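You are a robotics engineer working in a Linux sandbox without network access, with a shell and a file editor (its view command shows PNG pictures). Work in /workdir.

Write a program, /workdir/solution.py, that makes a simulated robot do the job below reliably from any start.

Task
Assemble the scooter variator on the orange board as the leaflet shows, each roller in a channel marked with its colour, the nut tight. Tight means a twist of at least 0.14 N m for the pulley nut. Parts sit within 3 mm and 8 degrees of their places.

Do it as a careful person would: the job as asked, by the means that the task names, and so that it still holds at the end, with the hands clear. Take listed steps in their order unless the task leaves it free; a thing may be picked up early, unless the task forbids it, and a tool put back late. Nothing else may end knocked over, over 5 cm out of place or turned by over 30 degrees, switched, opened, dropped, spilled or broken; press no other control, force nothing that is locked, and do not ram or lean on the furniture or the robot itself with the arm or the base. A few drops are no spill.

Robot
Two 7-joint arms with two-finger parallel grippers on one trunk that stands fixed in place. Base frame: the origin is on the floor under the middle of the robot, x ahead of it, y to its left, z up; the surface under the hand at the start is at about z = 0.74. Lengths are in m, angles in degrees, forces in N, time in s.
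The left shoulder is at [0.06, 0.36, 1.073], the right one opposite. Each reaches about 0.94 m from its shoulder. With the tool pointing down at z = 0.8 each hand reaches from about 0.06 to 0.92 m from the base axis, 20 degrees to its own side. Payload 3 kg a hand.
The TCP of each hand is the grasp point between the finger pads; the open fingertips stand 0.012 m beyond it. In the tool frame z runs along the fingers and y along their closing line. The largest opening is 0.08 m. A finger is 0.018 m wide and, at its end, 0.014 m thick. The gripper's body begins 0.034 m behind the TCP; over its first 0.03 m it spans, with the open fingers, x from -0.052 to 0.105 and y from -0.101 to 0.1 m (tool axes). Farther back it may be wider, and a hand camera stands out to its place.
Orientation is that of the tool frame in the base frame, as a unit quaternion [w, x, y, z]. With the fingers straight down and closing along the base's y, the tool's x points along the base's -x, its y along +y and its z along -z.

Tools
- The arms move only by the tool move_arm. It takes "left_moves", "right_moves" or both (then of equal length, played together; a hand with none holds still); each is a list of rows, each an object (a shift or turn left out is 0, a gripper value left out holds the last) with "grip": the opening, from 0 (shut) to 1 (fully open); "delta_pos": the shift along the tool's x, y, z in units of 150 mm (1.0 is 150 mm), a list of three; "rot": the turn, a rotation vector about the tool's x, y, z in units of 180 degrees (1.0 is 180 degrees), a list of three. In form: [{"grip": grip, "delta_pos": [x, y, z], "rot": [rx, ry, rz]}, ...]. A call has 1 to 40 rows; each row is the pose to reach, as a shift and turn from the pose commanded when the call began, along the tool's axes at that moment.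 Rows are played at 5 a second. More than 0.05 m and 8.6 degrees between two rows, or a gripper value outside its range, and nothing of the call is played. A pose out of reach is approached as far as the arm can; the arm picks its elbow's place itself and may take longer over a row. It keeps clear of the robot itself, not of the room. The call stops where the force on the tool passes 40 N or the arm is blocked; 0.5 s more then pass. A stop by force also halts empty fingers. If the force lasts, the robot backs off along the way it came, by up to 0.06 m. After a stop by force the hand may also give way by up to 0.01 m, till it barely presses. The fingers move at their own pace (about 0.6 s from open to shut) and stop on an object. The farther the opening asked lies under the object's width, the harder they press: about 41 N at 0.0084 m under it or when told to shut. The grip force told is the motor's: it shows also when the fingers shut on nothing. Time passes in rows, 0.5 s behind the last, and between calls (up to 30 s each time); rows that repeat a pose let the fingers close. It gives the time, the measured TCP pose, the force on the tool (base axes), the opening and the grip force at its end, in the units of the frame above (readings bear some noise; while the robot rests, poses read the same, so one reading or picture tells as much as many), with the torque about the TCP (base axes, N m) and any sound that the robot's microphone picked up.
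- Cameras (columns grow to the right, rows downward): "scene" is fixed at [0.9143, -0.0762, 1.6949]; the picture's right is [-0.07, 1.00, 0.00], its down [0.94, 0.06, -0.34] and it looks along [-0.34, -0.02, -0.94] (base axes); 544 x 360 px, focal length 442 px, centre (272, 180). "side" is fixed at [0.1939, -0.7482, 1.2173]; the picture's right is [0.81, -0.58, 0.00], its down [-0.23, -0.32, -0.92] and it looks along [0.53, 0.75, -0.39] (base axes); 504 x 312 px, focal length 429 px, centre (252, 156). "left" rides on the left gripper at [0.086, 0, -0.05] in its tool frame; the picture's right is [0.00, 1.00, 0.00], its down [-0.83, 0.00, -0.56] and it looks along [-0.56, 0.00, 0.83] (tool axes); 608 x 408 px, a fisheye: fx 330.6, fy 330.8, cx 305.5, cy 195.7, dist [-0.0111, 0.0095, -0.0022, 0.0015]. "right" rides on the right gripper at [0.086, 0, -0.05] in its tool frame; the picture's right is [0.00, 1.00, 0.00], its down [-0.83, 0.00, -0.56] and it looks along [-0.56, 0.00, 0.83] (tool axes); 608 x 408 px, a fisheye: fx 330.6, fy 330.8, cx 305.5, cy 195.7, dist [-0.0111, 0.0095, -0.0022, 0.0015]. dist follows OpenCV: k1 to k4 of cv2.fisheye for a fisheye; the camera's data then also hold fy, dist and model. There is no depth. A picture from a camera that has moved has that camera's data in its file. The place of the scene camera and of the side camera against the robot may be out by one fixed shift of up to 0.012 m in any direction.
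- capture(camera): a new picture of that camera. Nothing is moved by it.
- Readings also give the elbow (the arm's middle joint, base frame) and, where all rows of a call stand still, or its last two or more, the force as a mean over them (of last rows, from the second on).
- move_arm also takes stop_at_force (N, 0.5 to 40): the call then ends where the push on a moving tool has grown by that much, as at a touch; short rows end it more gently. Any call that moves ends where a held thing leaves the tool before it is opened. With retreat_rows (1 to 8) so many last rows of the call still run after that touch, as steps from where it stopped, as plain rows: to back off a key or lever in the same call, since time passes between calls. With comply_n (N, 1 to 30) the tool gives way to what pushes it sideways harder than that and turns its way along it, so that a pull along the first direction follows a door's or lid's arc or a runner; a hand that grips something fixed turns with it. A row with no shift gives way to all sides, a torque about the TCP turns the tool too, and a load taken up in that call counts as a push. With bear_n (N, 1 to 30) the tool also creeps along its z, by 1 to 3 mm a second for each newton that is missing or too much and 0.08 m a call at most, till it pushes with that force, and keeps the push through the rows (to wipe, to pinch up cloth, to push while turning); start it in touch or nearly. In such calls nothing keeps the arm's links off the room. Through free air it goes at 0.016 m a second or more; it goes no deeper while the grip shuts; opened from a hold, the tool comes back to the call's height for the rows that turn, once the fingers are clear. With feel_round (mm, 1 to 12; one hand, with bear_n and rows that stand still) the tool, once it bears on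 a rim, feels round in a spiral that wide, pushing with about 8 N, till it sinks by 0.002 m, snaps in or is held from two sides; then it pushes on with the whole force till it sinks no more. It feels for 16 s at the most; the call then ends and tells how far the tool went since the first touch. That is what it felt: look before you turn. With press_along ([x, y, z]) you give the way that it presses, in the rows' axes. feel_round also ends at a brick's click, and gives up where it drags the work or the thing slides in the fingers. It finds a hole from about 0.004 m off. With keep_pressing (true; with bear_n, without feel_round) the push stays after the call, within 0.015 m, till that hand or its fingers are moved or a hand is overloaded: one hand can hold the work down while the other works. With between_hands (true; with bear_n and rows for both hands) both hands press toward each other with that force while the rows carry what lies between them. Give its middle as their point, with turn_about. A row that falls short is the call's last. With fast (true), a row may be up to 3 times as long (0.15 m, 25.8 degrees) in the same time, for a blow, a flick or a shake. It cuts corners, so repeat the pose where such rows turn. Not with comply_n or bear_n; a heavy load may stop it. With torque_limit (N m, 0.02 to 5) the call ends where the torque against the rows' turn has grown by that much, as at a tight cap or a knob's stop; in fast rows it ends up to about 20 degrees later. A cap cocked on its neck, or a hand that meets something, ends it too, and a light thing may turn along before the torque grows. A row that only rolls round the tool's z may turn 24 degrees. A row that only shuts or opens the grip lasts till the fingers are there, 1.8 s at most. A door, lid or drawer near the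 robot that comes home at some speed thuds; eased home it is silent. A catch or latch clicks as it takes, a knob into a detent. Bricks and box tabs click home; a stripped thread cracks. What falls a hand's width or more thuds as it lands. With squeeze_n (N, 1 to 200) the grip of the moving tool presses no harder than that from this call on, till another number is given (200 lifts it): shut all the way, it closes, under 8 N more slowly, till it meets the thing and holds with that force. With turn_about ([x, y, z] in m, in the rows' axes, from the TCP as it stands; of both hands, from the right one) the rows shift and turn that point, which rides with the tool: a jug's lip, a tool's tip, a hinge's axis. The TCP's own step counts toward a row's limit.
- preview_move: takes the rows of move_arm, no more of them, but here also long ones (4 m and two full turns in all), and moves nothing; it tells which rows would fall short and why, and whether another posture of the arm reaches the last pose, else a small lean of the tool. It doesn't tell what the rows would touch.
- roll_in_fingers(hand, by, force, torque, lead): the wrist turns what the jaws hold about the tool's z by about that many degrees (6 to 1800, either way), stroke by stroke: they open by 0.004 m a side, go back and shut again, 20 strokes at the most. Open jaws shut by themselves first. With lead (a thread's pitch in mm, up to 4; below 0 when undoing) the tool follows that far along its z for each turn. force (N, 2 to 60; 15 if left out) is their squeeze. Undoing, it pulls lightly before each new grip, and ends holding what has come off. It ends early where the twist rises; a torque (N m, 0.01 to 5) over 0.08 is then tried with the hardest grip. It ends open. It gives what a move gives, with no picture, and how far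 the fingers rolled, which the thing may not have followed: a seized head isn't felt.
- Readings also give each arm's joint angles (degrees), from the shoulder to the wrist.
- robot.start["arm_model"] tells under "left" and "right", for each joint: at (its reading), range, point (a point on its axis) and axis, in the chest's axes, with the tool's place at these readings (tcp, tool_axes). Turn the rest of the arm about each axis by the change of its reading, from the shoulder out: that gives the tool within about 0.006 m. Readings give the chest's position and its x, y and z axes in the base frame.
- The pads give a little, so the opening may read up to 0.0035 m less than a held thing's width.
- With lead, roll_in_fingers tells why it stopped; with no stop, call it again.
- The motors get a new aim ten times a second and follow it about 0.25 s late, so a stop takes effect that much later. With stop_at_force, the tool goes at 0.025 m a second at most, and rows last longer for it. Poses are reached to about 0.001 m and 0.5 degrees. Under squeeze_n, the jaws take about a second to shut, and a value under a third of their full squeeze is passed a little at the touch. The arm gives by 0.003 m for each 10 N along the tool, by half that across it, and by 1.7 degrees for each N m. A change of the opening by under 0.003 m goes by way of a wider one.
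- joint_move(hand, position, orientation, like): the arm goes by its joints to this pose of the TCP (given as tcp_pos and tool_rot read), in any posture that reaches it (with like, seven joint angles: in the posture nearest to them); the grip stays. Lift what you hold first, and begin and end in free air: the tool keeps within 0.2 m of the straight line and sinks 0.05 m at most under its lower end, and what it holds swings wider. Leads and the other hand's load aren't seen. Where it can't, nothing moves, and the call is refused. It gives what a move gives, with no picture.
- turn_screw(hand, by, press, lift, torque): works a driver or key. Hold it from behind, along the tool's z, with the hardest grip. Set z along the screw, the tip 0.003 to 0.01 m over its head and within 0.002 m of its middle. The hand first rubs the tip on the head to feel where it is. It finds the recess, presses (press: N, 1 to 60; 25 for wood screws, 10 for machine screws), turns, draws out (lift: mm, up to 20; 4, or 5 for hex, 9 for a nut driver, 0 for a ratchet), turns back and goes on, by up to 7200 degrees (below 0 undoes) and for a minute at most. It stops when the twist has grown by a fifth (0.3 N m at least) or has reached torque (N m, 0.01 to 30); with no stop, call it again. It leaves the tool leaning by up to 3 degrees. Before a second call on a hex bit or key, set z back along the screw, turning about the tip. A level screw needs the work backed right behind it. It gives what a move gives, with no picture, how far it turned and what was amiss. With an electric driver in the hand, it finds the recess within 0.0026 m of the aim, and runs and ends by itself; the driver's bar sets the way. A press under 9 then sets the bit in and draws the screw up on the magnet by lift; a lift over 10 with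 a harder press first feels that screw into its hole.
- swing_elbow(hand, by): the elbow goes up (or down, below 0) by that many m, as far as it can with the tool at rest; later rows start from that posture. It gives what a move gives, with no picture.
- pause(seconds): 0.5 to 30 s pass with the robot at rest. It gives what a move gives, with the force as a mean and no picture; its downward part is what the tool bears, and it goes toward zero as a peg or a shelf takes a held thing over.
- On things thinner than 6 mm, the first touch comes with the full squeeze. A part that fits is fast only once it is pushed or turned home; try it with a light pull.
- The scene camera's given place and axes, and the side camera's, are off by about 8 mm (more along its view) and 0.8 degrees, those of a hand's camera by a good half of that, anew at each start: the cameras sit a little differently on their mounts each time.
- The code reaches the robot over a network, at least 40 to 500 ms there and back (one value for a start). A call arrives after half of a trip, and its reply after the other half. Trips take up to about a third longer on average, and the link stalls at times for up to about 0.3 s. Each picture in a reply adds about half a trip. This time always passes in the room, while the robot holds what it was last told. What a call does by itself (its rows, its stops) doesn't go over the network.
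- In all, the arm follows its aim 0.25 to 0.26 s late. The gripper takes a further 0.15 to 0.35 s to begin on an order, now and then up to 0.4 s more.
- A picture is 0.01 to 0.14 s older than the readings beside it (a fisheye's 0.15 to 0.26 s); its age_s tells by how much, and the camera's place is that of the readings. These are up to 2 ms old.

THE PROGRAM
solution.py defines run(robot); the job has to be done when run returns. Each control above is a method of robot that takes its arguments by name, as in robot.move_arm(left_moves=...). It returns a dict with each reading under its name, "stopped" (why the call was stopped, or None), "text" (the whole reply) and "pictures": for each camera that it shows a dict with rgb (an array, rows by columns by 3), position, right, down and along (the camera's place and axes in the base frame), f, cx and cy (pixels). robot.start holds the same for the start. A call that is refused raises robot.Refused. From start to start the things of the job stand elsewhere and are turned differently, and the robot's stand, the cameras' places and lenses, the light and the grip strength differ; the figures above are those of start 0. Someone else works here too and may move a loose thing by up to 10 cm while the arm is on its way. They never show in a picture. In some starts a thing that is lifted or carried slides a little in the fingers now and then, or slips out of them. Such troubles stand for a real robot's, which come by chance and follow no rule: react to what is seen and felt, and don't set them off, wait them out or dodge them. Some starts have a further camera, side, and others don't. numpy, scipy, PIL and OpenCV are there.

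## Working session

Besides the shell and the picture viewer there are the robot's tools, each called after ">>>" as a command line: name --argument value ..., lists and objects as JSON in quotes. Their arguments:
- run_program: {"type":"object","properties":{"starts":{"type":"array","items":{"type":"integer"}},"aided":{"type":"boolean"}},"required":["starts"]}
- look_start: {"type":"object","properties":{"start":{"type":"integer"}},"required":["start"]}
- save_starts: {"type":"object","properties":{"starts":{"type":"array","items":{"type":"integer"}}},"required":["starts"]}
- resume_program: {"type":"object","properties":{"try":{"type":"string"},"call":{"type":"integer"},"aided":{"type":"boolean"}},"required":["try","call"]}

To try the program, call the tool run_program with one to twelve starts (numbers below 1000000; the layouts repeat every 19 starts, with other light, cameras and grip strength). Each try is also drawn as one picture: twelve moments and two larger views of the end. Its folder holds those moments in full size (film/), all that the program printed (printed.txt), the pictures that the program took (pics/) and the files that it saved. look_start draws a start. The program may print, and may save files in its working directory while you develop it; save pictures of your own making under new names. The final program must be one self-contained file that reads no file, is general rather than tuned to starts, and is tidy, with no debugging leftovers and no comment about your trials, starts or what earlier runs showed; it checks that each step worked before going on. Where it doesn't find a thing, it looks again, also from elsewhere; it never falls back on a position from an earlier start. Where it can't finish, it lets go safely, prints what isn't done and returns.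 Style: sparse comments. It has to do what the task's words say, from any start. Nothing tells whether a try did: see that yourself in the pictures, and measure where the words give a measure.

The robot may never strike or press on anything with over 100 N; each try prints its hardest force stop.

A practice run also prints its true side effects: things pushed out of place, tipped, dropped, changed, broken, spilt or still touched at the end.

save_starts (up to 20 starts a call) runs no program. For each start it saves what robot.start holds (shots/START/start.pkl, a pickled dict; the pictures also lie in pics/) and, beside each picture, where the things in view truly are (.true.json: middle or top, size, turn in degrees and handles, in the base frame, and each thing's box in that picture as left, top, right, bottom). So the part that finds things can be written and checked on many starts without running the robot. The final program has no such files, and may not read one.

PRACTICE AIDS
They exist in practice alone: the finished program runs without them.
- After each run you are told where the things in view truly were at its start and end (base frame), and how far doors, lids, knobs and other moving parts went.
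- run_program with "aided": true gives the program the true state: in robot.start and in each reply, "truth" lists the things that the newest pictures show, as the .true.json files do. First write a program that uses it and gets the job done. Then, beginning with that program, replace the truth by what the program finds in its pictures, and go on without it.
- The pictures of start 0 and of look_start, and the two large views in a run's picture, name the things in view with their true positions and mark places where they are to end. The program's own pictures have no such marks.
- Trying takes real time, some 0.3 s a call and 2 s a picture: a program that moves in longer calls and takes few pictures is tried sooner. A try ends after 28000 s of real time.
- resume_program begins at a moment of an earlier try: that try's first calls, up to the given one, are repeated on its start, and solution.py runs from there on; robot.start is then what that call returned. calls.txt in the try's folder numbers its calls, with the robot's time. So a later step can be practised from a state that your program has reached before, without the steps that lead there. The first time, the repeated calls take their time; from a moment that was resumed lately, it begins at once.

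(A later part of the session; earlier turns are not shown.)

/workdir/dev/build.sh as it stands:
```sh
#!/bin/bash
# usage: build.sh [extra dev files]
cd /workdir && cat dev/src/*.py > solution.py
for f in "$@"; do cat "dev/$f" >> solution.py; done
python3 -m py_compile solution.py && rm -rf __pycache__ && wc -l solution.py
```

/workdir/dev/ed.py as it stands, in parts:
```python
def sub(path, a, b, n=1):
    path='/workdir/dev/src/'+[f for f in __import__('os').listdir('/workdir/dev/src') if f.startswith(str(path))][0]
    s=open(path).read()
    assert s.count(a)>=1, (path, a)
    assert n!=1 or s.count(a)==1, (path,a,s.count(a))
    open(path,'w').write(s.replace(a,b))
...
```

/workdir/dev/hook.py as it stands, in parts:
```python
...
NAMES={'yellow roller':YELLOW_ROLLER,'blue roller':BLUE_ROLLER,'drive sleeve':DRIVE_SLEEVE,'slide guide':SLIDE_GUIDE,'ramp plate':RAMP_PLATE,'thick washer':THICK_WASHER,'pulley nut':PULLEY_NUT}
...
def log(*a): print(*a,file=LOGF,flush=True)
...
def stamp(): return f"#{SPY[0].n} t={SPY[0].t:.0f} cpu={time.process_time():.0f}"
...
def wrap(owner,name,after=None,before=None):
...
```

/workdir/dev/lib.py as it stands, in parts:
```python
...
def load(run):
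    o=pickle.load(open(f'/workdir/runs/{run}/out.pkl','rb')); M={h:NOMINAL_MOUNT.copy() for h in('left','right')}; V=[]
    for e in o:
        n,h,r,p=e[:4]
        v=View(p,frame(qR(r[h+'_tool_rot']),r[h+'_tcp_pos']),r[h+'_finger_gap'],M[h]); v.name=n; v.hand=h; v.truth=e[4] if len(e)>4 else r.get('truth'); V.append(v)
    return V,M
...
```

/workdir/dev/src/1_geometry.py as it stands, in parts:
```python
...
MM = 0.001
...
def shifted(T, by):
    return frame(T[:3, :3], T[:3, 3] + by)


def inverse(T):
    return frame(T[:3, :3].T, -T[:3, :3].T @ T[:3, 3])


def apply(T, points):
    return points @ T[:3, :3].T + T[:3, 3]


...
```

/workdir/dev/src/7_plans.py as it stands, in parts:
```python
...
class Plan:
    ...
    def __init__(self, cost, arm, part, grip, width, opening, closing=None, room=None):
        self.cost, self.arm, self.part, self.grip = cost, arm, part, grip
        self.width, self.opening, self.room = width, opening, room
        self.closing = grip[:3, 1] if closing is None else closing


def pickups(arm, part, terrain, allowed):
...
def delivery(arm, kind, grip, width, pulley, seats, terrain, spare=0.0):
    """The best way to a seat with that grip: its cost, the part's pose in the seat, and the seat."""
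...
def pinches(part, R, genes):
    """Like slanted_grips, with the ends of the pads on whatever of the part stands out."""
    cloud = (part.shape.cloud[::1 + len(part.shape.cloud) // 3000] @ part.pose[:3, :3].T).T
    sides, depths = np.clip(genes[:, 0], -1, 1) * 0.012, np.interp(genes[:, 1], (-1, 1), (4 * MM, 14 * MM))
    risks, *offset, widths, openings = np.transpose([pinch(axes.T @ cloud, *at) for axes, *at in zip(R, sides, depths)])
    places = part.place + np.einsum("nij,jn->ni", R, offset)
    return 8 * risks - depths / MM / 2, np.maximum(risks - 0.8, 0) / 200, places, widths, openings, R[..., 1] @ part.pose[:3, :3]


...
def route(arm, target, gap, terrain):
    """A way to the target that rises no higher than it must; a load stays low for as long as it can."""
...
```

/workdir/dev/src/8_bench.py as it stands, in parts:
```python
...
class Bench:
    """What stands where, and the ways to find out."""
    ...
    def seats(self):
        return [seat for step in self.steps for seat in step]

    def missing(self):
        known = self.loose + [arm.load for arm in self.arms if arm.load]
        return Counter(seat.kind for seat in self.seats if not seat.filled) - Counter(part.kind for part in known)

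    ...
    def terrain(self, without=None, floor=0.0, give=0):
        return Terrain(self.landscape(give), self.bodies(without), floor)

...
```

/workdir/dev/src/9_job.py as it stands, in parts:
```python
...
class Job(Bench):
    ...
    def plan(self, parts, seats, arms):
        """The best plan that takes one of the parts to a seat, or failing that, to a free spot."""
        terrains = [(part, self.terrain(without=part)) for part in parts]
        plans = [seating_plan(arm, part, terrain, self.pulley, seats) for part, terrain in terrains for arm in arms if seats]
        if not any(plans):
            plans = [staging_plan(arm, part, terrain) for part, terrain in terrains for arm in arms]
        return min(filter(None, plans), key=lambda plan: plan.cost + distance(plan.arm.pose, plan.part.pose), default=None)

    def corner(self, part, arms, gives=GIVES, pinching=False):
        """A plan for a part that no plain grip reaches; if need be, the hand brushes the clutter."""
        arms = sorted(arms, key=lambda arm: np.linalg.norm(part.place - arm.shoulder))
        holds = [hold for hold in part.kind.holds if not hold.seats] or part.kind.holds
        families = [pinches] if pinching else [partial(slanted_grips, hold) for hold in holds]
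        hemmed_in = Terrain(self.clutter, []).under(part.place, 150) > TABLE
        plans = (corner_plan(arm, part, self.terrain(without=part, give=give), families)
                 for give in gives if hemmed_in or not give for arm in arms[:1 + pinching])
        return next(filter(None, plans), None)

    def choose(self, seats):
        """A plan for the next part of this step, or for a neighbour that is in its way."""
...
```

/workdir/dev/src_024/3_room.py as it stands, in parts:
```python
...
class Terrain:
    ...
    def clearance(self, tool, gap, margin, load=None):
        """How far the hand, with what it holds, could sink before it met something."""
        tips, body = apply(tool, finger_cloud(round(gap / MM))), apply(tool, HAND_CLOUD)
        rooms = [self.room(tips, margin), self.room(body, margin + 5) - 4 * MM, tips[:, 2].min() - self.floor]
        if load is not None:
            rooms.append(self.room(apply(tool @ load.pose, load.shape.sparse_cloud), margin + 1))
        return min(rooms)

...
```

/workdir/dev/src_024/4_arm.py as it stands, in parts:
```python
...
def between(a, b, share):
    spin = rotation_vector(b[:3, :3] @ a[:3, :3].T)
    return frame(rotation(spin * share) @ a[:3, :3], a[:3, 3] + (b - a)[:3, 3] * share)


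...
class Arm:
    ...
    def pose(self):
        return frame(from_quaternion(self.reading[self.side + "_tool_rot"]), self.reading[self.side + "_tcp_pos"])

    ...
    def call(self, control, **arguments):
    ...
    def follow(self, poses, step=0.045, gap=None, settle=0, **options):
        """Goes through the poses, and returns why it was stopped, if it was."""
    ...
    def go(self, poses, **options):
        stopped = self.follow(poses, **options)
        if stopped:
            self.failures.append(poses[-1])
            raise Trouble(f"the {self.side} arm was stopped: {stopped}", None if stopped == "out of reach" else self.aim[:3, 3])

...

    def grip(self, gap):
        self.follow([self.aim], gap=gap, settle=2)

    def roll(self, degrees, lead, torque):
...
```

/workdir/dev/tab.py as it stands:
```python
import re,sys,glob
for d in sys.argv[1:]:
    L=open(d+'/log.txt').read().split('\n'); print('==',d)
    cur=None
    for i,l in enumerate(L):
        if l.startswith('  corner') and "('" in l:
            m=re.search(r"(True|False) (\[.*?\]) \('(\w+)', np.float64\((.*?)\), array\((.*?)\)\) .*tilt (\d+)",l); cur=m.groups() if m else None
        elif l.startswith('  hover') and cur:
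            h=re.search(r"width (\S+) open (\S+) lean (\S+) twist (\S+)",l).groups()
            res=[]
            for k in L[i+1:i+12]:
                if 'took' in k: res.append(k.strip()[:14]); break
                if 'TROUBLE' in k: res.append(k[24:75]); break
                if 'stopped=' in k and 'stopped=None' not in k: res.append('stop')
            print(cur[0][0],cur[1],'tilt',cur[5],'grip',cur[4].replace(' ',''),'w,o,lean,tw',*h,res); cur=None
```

```bash
cd /workdir; grep -n -m1 -A32 "^CHOOSE" runs/026_start120/log.txt | cut -c1-220; echo; grep -n -B8 -A6 "out of reach None" runs/026_start115/log.txt | cut -c1-700 | head -40; grep -n -B5 -A3 "out of reach None" runs/026_start122/log.txt | cut -c1-700 | head -30
```

```text
104:CHOOSE #118 t=287 cpu=123 yellow roller right at [616.   82.9 764.2] cost 1.3 width 18.0 open 32.0 lean 0 twist 95
105-  refit v37,38 q=0.78 n=124 d=[-0.1  0.3 -0.4] r[-0.2  0.2 -0. ]
106-  refit v38 q=0.76 n=43 d=[0. 0. 0.] r[-0. -0. -0.]
107-  hover yellow roller right at [616.1  82.5 764.5] cost 1.3 width 18.0 open 32.0 lean 0 twist 96 <yellow roller [-0.1  0.5 -1.5] tilt 90>
108-  align 0 err [ 0.1  0.1 -1. ]
109-  align 3 err [ 0.5  0.1 -0.2]
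110-  took gap 17.0 load [-1.   0.  18.1]
111-PUT #132 t=321 cpu=124 yellow roller [ 0.  31.3 61.5]
112-  check_load v39 q=0.80 n=24 d=[-0.1 -1.   0. ] r[ 0. -0. -0.]
113-  refit_pulley v39 q=0.67 n=353 d=[-0.2 -0.3  0.3] r[-0.1 -0.1 -0.2]
114-  align 5 err [0.6 0.  0.4]
115-  let_go at local [ 0.6 32.8 68. ] gap 17.0
116-  refit_pulley v40 q=0.68 n=532 d=[-0.1  0.4 -0.4] r[0.2 0.2 0. ]
117-  is_seated roller v40 q=0.44 n=33 local=[ 0.3 31.4 61.4] d=0.3 <yellow roller [ 0.9 -1.7  3.2] tilt 77>
118-  is_seated roller v40,41 q=0.34 n=83 local=[ 0.2 31.5 61.4] d=0.3 <yellow roller [ 0.9 -1.6  3.2] tilt 77>
119-TROUBLE #149 t=350 cpu=125 the yellow roller isn't seen in its seat [ 716.6 -105.4  814.1]
120-LOOK_AROUND #150 t=352 cpu=125 [ 716.6 -105.4  814.1]
121-FIND_PULLEY_AGAIN #150 t=352 cpu=125
122-  refit_pulley v42 q=0.76 n=560 d=[ 0.1 -0.1  0.2] r[-0.1 -0.   0.5]
123-INSPECT #153 t=355 cpu=125
124-  is_seated roller v43,44,45 q=0.20 n=130 local=[-0.4 31.7 60.4] d=1.2 <yellow roller [ 0.5 -1.   4. ] tilt 77>
125-  is_seated roller v43,44,45 q=0.35 n=89 local=[ 27.5 -16.2  61.7] d=0.7 <variator pulley [  5.  -31.8 -10.2] tilt 0>
126-  is_seated roller v43,44,45 q=0.23 n=122 local=[-26.3 -15.5  61.6] d=0.8 <variator pulley [-28.5  10.4 -10.1] tilt 0>
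127-  recognise [ 715.9 -110.7] v43,44,45 False -> yellow roller q=0.72 <yellow roller [ 0.2  0.  -1.6] tilt 77>
128-  recognise [ 715.9 -110.7] v43,44,45 True -> yellow roller q=0.71 <yellow roller [ 0.2  0.  -1.6] tilt 77>
129-  ADD yellow roller [ 716.8 -107.   818.6] r[  32.5  -91.  -114.1] 
130-  AFTER #163 t=374 cpu=128 missing {} [([299.0, -84.0, 11.0], 90), ([254.0, -47.0, 11.0], 90), ([-1.0, 32.0, 64.0], 77)]
131-  corner #163 t=374 cpu=144 (0,) False [-1.3 32.1 66. ] ('right', np.float64(9.0), array([ 7. , -0. , 11.1])) <yellow roller [ 0.2  0.  -1.6] tilt 77>
132-CHOOSE #163 t=374 cpu=144 yellow roller right at [ 716.8 -107.   818.6] cost -11.7 width 18.0 open 27.6 lean 8 twist -22
133-  refit v46,47 q=0.68 n=125 d=[-0.1 -0.4 -0.3] r[ 1.6 -0.8 -0. ]
134-  refit v47 q=0.63 n=54 d=[-0.  0. -0.] r[-0. -0. -0.]
135-  hover yellow roller right at [ 717.  -107.1  818.1] cost -11.7 width 18.0 open 27.6 lean 8 twist -22 <yellow roller [-0.   0.1 -1.1] tilt 77>
136-  align 2 err [-0.7 -0.6  0. ]

405-  #589 joint_move stopped=None F=[-0.4, 0.4, 0.3] gap=0.0002 at [0.4405, -0.4794, 1.07]
406-  refit v122,123 q=0.65 n=141 d=[ 0.   0.3 -0.2] r[-1.8  0.2  0.1]
407-  refit v123 q=0.72 n=80 d=[ 0.  0. -0.] r[-0.  0.  0.]
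408-  hover blue roller left at [685.7  75.2 764.3] cost -12.2 width 23.0 open 30.3 lean 15 twist -20 <blue roller [ 0.3 -0.2 -1.3] tilt 90>
409-  align 1 err [-0.1 -0.1  0.1]
410-  align 0 err [0.  0.6 0.3]
411-  took gap 21.9 load [0.1 0.  8.3]
412-  REACH ['left hand out of reach, approached as far as the arm can: row 12 (row 12: the arm is stretched; short by 0.005 m and 0.0 degrees)'] [18.3, 79.1, 44.2, 23.4, -35.1, 96.4, -55.7]
413:TROUBLE #601 t=1437 cpu=472 the left arm was stopped: out of reach None
414-    time: 1437.3 | left_tcp_pos: [0.7153, -0.0174, 0.8742] | left_tool_rot: [-0.094, 0.702, 0.7, -0.092] | left_contact_force: [0.3, 0.4, -0.9] | left_moment: [-0.04, -0.02, 0.03] | left_finger_gap: 0.0219 | left_grasp_force: 20.1 | left_joint angles: [18.3, 79.1, 44.2, 23.4, -35.1, 96.4, -55.7] | left_elbow: [0.3487, 0.204, 1.0759] | left hand out of reach, approached as far as the arm can: row 12 (row 12: the arm is stretched; short by 0.005 m and 0.0 degrees) | right_tcp_pos: [0.4406, -0.4797, 1.07] | right_tool_rot: [0.001, 0.001, 1.0, -0.003] | right_contact_force: [0.5, 0.8, 0.2] | right_moment: [0.02, -0.01, -0.03] | right_finger_gap: 0.0002 | right_grasp_force: 15.2 | right_joint
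415-  REACH ['left hand out of reach, approached as far as the arm can: row 2 (row 2: the arm is stretched; short by 0.013 m and 0.0 degrees)'] [18.2, 72.2, 33.6, 29.9, -23.8, 95.0, -56.0]
416:TROUBLE #603 t=1440 cpu=472 the left arm was stopped: out of reach None
417-    time: 1440.2 | left_tcp_pos: [0.7148, -0.0166, 0.9037] | left_tool_rot: [-0.094, 0.702, 0.7, -0.092] | left_contact_force: [0.0, -0.4, 0.2] | left_moment: [0.0, 0.02, -0.01] | left_finger_gap: 0.0217 | left_grasp_force: 20.2 | left_joint angles: [18.2, 72.2, 33.6, 29.9, -23.8, 95.0, -56.0] | left_elbow: [0.3507, 0.2182, 1.1051] | left hand out of reach, approached as far as the arm can: row 2 (row 2: the arm is stretched; short by 0.013 m and 0.0 degrees) | right_tcp_pos: [0.4406, -0.4796, 1.07] | right_tool_rot: [0.001, 0.001, 1.0, -0.003] | right_contact_force: [-0.2, -1.1, -0.3] | right_moment: [0.0, 0.01, -0.01] | right_finger_gap: 0.0002 | right_grasp_force: 16.2 | right_joint a
418-STAGE #603 t=1440 cpu=472 blue roller
419-  #605 move_arm stopped=stopped in row 8 (left hand): the force on the tool changed  F=[-0.6, -0.5, -0.2] gap=0.0217 at [0.4757, 0.0779, 0.7604]
420-  let_go at local [-282.1  -72.4   -1.2] gap 21.7
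421-CHOOSE #608 t=1456 cpu=472 blue roller right at [475.6  77.9 752.1] cost 1.8 width 18.0 open 32.0 lean 5 twist 10
422-  refit v124,125 q=0.76 n=121 d=[-0.8  0.1 -0.8] r[-1.2  0.6  0.1]
355-  hover blue roller right at [475.9 112.7 752.2] cost 2.1 width 18.0 open 32.0 lean 2 twist 103 <blue roller [ 0.1  0.3 -1.2] tilt 90>
356-  align 1 err [0.7 0.2 0.2]
357-  align 0 err [ 0.4 -0.3 -0.1]
358-  took gap 17.0 load [-0.3  0.  18. ]
359-  REACH ['right hand out of reach, approached as far as the arm can: row 22 (row 22: the arm is stretched; short by 0.014 m and 0.0 degrees)'] [28.5, 75.2, 27.2, 26.1, -25.0, 80.7, -156.3]
360:TROUBLE #499 t=1186 cpu=392 the right arm was stopped: out of reach None
361-    time: 1186.5 | left_tcp_pos: [0.4425, 0.4828, 1.0726] | left_tool_rot: [-0.001, 0.002, 1.0, -0.001] | left_contact_force: [-0.5, -0.5, 0.9] | left_moment: [0.01, -0.04, -0.03] | left_finger_gap: 0.06 | left_grasp_force: 0.0 | left_joint angles: [-24.9, -25.7, 6.6, 144.5, 3.3, 61.3, -20.8] | left_elbow: [0.0058, 0.3255, 1.3922] | right_tcp_pos: [0.7152, 0.1143, 0.8929] | right_tool_rot: [-0.015, 0.99, 0.142, -0.002] | right_contact_force: [-0.5, -0.1, 0.0] | right_moment: [0.0, -0.01, -0.02] | right_finger_gap: 0.017 | right_grasp_force: 28.0 | right_joint angles: [28.5, 75.2, 27.2, 26.1, -25.0, 80.7, -156.3] | right_elbow: [0.3301, -0.1721, 1.0844] | right hand out of reach, approach
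362-  REACH ['right hand out of reach, approached as far as the arm can: row 2 (row 2: the arm is stretched; short by 0.013 m and 0.0 degrees)'] [28.4, 75.2, 27.3, 26.2, -25.0, 80.7, -156.3]
363:TROUBLE #500 t=1188 cpu=392 the right arm was stopped: out of reach None
364-    time: 1188.2 | left_tcp_pos: [0.4427, 0.4827, 1.0726] | left_tool_rot: [-0.001, 0.002, 1.0, -0.001] | left_contact_force: [0.6, 0.1, -1.0] | left_moment: [-0.01, 0.01, -0.01] | left_finger_gap: 0.06 | left_grasp_force: 0.1 | left_joint angles: [-24.9, -25.7, 6.6, 144.4, 3.4, 61.3, -20.8] | left_elbow: [0.0058, 0.3255, 1.3922] | right_tcp_pos: [0.7154, 0.1142, 0.893] | right_tool_rot: [-0.016, 0.99, 0.142, -0.002] | right_contact_force: [-0.6, -0.2, 0.6] | right_moment: [0.03, -0.03, 0.02] | right_finger_gap: 0.017 | right_grasp_force: 28.3 | right_joint angles: [28.4, 75.2, 27.3, 26.2, -25.0, 80.7, -156.3] | right_elbow: [0.3301, -0.1721, 1.0844] | right hand out of reach, approached
365-PUT #500 t=1188 cpu=392 blue roller [27.1 15.6 61.5]
366-  check_load v107 q=0.67 n=22 d=[ 0.  -0.2  0. ] r[-0. -0.  0.]
```

```bash
cd /workdir; sed -n 283,305p dev/src/9_job.py; for d in runs/02[1-6]_start*; do n=$(grep -c "let_go at local" $d/log.txt); m=$(grep -c "isn't seen in its seat" $d/log.txt); j=$(grep -c "jams" $d/log.txt); o=$(grep -c "out of reach None" $d/log.txt); echo "$d $n $m $j $o"; done | awk '{a+=$2;b+=$3;c+=$4;d+=$5; if($3+$4+$5>0) print} END{print a,b,c,d}'; grep -h "isn't seen in its seat" runs/02[1-6]_start*/log.txt | cut -c1-120
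```

```text
            self.screw_down(plan.arm, seats[0], local[2, 3])
        else:
            self.take(plan)

    def advance(self, seats, trouble):
        """Does the next thing toward filling these seats."""
        if trouble:
            self.back_off()
        holder = next((arm for arm in self.arms if arm.load), None)
        if holder:
            self.deliver(holder, seats)
        elif seats and trouble and trouble.place is not None:
            self.look_around(trouble.place, seats)
        elif seats and any(part.kind is seats[0].kind for part in self.loose):
            self.fetch(seats)
        else:
            self.survey()
            if seats and seats[0].kind in self.missing():
                self.search_pulley(seats[0].kind, self.inspect(seats), self.hub)

    def persist(self, done, step=()):
        trouble = None
        for _ in range(14 + 8 * len(step)):
runs/021_start39 8 0 1 0
runs/021_start40 6 1 0 0
runs/021_start41 15 3 0 0
runs/021_start42 15 2 0 0
runs/021_start44 13 1 0 0
runs/021_start46 15 2 0 0
runs/021_start47 13 3 0 0
runs/021_start53 9 1 0 0
runs/021_start54 13 2 0 0
runs/022_start72 13 0 0 1
runs/024_start80 19 1 0 0
runs/024_start87 16 0 0 1
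runs/024_start89 6 0 1 0
runs/025_start98 3 0 0 2
runs/026_start115 8 0 0 2
runs/026_start120 7 1 0 0
runs/026_start122 10 0 0 2
503 17 2 8
TROUBLE #134 t=276 cpu=105 the yellow roller isn't seen in its seat [641.   25.4 813.3]
TROUBLE #152 t=313 cpu=117 the yellow roller isn't seen in its seat [527.7 -73.4 814.2]
TROUBLE #240 t=462 cpu=123 the yellow roller isn't seen in its seat [ 563.9 -113.8  814.2]
TROUBLE #275 t=512 cpu=126 the blue roller isn't seen in its seat [557.6 -83.4 814.3]
TROUBLE #194 t=356 cpu=128 the yellow roller isn't seen in its seat [774.4  -1.5 814.3]
TROUBLE #329 t=576 cpu=149 the blue roller isn't seen in its seat [756.  -27.2 814.5]
TROUBLE #252 t=496 cpu=132 the blue roller isn't seen in its seat [764.7 -65.7 813.6]
TROUBLE #158 t=387 cpu=131 the yellow roller isn't seen in its seat [743.7  53.  813.5]
TROUBLE #370 t=816 cpu=178 the blue roller isn't seen in its seat [767.9  73.5 813.5]
TROUBLE #149 t=315 cpu=124 the yellow roller isn't seen in its seat [570.    0.7 812.4]
TROUBLE #283 t=516 cpu=132 the blue roller isn't seen in its seat [536.1  53.6 811.2]
TROUBLE #572 t=1091 cpu=165 the nut isn't seen in its seat [551.2  26.3 844.6]
TROUBLE #354 t=718 cpu=195 the drive sleeve isn't seen in its seat [591.6 -81.2 800.2]
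TROUBLE #186 t=392 cpu=137 the yellow roller isn't seen in its seat [548.1  76.9 808.4]
TROUBLE #334 t=594 cpu=146 the drive sleeve isn't seen in its seat [546.4 107.6 797.6]
TROUBLE #284 t=536 cpu=133 the blue roller isn't seen in its seat [756.4 -27.4 813.3]
TROUBLE #149 t=350 cpu=125 the yellow roller isn't seen in its seat [ 716.6 -105.4  814.1]
```

```bash
cd /workdir; ls runs/026_start120 | head; grep -n "wasn't between" runs/026_start120/log.txt | cut -c1-60; sed -n '590,600p' runs/026_start120/calls.txt | cut -c1-300
```

```text
calls.txt
film
film.png
ground.npz
log.txt
pics
printed.txt
solution.py
views.pkl
163:TROUBLE #230 t=521 cpu=149 the yellow roller wasn't betw
310:TROUBLE #466 t=1032 cpu=291 the blue roller wasn't betwe
357:TROUBLE #521 t=1191 cpu=358 the blue roller wasn't betwe
378:TROUBLE #546 t=1267 cpu=393 the blue roller wasn't betwe
399:TROUBLE #579 t=1353 cpu=424 the blue roller wasn't betwe
420:TROUBLE #609 t=1433 cpu=455 the blue roller wasn't betwe
441:TROUBLE #642 t=1517 cpu=484 the blue roller wasn't betwe
485:TROUBLE #705 t=1674 cpu=542 the blue roller wasn't betwe
506:TROUBLE #730 t=1742 cpu=568 the blue roller wasn't betwe
527:TROUBLE #762 t=1819 cpu=594 the blue roller wasn't betwe
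548:TROUBLE #786 t=1889 cpu=628 the blue roller wasn't betwe
569:TROUBLE #809 t=1961 cpu=663 the blue roller wasn't betwe
590 1371.4 s capture
591 1375.2 s move_arm
592 1376.5 s pause
593 1376.8 s capture
594 1411.2 s move_arm
595 1412.5 s pause
596 1412.8 s capture
597 1417.2 s move_arm
598 1418.5 s pause
599 1418.8 s capture
600 1421.4 s move_arm
```

```bash
cd /workdir; cat dev/drops.py; cat dev/ed.py; cat dev/src/1_geometry.py | head -60
```

```text
CAP_T,CAP_N=2300,10
DROP={}
_travel=Bench.travel
def travel(s,arm,target,gap=None):
    if not DROP:
        r=np.random.default_rng(int(abs(s.arms[0].robot.start['pictures']['scene']['rgb'].astype(int).sum())))
        DROP.update(r=r,when=set(r.choice(6,1).tolist()+(6+r.choice(7,2,replace=False)).tolist())); log('DROPS',DROP['when'])
    n=sum(q.filled for q in s.seats)
    if arm.load and n in DROP['when'] and np.linalg.norm((target[:3,3]-s.hub)[:2])<.08:
        DROP['when'].remove(n); way=route(arm,target,arm.gap,s.terrain()); r=DROP['r']
        fine=[between(a,b,u) for a,b in zip(way,way[1:]) for u in (0,.25,.5,.75)]
        ks=[k for k,p in enumerate(fine) if np.linalg.norm((p[:3,3]-s.hub)[:2])<.085 and np.linalg.norm((p-target)[:2,3])>.008] or [len(fine)//2]
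        k=int(r.choice(ks)); arm.go(way if r.random()<.4 else way[:k//4+1]+[fine[k]],step=.016)
        log('FORCED DROP',arm.load.kind.name,(inverse(s.pulley)@arm.pose@arm.load.pose)[:3,3]*1000)
        load,arm.load=arm.load,None; arm.grip(arm.gap+.008); arm.load=load; arm.grip(0)
        log('  still held')
    _travel(s,arm,target,gap)
Bench.travel=travel
def _after(r,s,place,seats):
    k=seats[0].kind
    log('  AFTER missing',{k.name:n for k,n in s.missing().items()},[(t['name'],(apply(inverse(s.pulley),np.array(t['centre']))*1000).round().tolist(),t.get('tilt')) for t in SPY[0].truth or [] if NAMES.get(t['name']) is k])
wrap(Bench,'look_around',_after)
def sub(path, a, b, n=1):
    path='/workdir/dev/src/'+[f for f in __import__('os').listdir('/workdir/dev/src') if f.startswith(str(path))][0]
    s=open(path).read()
    assert s.count(a)>=1, (path, a)
    assert n!=1 or s.count(a)==1, (path,a,s.count(a))
    open(path,'w').write(s.replace(a,b))
def cut(path,a,b,new):
    path='/workdir/dev/src/'+[f for f in __import__('os').listdir('/workdir/dev/src') if f.startswith(str(path))][0]
    s=open(path).read(); i=s.index(a); j=s.index(b,i+1) if b else len(s)
    open(path,'w').write(s[:i]+new+s[j:])
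"""Assembles a scooter variator: rollers, sleeve, slide guides, ramp plate, washer and nut.

Every part is found in the hand cameras' pictures by fitting its edges, and is checked in the
fingers and again in its seat. Poses are 4 x 4 matrices in metres; shapes are drawn in millimetres.
"""
from collections import Counter
from contextlib import suppress
from functools import cached_property, lru_cache, partial
from itertools import product

import cv2
import numpy as np
from scipy import ndimage
from scipy.spatial.transform import Rotation

MM = 0.001
X, Y, Z = EYE = np.eye(3)
TABLE = 0.74
BOARD_TOP = TABLE + 0.012


def unit(v):
    return v / np.maximum(np.linalg.norm(v, axis=-1, keepdims=True), 1e-12)


def rotation(vector):
    return cv2.Rodrigues(np.array(vector, float))[0]


def rotation_vector(R):
    return cv2.Rodrigues(np.array(R, float))[0].ravel()


def turn(axis, degrees):
    return rotation(np.asarray(axis) * np.radians(degrees))


def frame(R=EYE, p=(0, 0, 0)):
    T = np.eye(4)
    T[:3, :3], T[:3, 3] = R, p
    return T


def shifted(T, by):
    return frame(T[:3, :3], T[:3, 3] + by)


def inverse(T):
    return frame(T[:3, :3].T, -T[:3, :3].T @ T[:3, 3])


def apply(T, points):
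    return points @ T[:3, :3].T + T[:3, 3]


def distance(A, B):
    return np.linalg.norm(A[:3, 3] - B[:3, 3])


def dot(a, b):
```

```bash
cd /workdir/dev; cp -r src src_026; python3 - <<'E'
from ed import *
sub(4,'''    def grip(self, gap):
        self.follow([self.aim], gap=gap, settle=2)
''','''    def grip(self, gap, gently=False):
        self.follow([self.aim], gap=gap, settle=6 if gently else 2, squeeze_n=9 if gently else 200)
''')
sub(7,'''        self.closing = grip[:3, 1] if closing is None else closing
''','''        self.closing = grip[:3, 1] if closing is None else closing
        self.pinching = False
''')
sub(9,'''        return next(filter(None, plans), None)

    def choose''','''        plan = next(filter(None, plans), None)
        if plan:
            plan.pinching = pinching
        return plan

    def choose''')
sub(9,'''        arm.grip(0)
        if abs(arm.gap - plan.width) > 7 * MM:''','''        arm.grip(0, gently=plan.pinching)
        if arm.gap < 5 * MM or abs(arm.gap - plan.width) > 7 * MM and not plan.pinching:''')
sub(9,'range(14 + 8 * len(step))','range(18 + 10 * len(step))')
sub(7,'''return 8 * risks - depths / MM / 2, np.maximum(risks - 0.8, 0) / 200, places, widths, openings, R[..., 1] @ part.pose[:3, :3]''',
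'''costs = 8 * risks - depths / MM / 2 + np.maximum(openings - widths - 8 * MM, 0) / MM
    return costs, np.maximum(risks - 0.8, 0) / 200, places, widths, openings, R[..., 1] @ part.pose[:3, :3]''')
E
cat > drops3.py <<'E'

CAP_T,CAP_N=2300,16
DROP={'n':0}
def _rng(s):
    if 'r' not in DROP:
        r=np.random.default_rng(int(abs(s.arms[0].robot.start['pictures']['scene']['rgb'].astype(int).sum())))
        DROP.update(r=r,when=set((6+r.choice(7,2,replace=False)).tolist())); log('DROPS',DROP['when'])
    return DROP['r']
def _drop(s,arm,seats):
    r=_rng(s)
    seat=seats[r.integers(len(seats))]; load=arm.load; DROP['n']+=1
    p=(s.pulley@seat.pose)[:3,3]+s.pulley[:3,:3]@seat.pose[:3,2]*r.choice([-1,1])*r.uniform(.005,.009)+r.uniform(.028,.04)*Z+r.normal(0,.002,3)*(1,1,0)
    t=shifted(arm.aim,p-(arm.aim@load.pose)[:3,3])
    _,goal,_=delivery(arm,load.kind,inverse(load.pose),arm.gap,s.pulley,[seat],s.terrain())
    if goal is not None: t=s.pulley@goal@inverse(load.pose); t=shifted(t,p-(t@load.pose)[:3,3])
    t=shifted(t,max(0,.004-s.terrain().clearance(t,arm.gap+.008,2,load))*Z)
    s.travel(arm,t); arm.call('pause',seconds=1)
    log('FORCED DROP',stamp(),load.kind.name,(inverse(s.pulley)@arm.pose@load.pose)[:3,3]*1000)
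    arm.load=None; arm.grip(arm.gap+.008); arm.load=load; arm.grip(0)
_deliver=Job.deliver
def deliver(s,arm,seats):
    n=sum(q.filled for q in s.seats)
    if arm.load.kind is seats[0].kind and not arm.regrip and 3<=n<6 and DROP['n']<min(2,n-2): _drop(s,arm,seats)
    _deliver(s,arm,seats)
Job.deliver=deliver
_travel=Bench.travel
def travel(s,arm,target,gap=None):
    r=_rng(s); n=sum(q.filled for q in s.seats)
    if arm.load and n in DROP['when'] and np.linalg.norm((target[:3,3]-s.hub)[:2])<.08:
        DROP['when'].remove(n); way=route(arm,target,arm.gap,s.terrain())
        fine=[between(a,b,u) for a,b in zip(way,way[1:]) for u in (0,.25,.5,.75)]
        ks=[k for k,p in enumerate(fine) if np.linalg.norm((p[:3,3]-s.hub)[:2])<.12 and np.linalg.norm((p-target)[:2,3])>.008] or [len(fine)//2]
        k=int(r.choice(ks)); arm.go(way if r.random()<.25 else way[:k//4+1]+[fine[k]],step=.016)
        log('FORCED DROP',stamp(),arm.load.kind.name,(inverse(s.pulley)@arm.pose@arm.load.pose)[:3,3]*1000)
        load,arm.load=arm.load,None; arm.grip(arm.gap+.008); arm.load=load; arm.grip(0)
        log('  still held')
    _travel(s,arm,target,gap)
Bench.travel=travel
def _after(r,s,place,seats):
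    k=seats[0].kind
    log('  AFTER',stamp(),'missing',{k.name:n for k,n in s.missing().items()},[((apply(inverse(s.pulley),np.array(t['centre']))*1000).round().tolist(),t.get('tilt')) for t in SPY[0].truth or [] if NAMES.get(t['name']) is k])
wrap(Bench,'look_around',_after)
wrap(Arm,'grip',lambda r,s,gap,gently=False: gently and log(f'  pinched gap {s.gap*1000:.1f} force',s.reading[s.side+'_grasp_force']))
E
./build.sh hook.py drops3.py
```

```text
2292 solution.py
```

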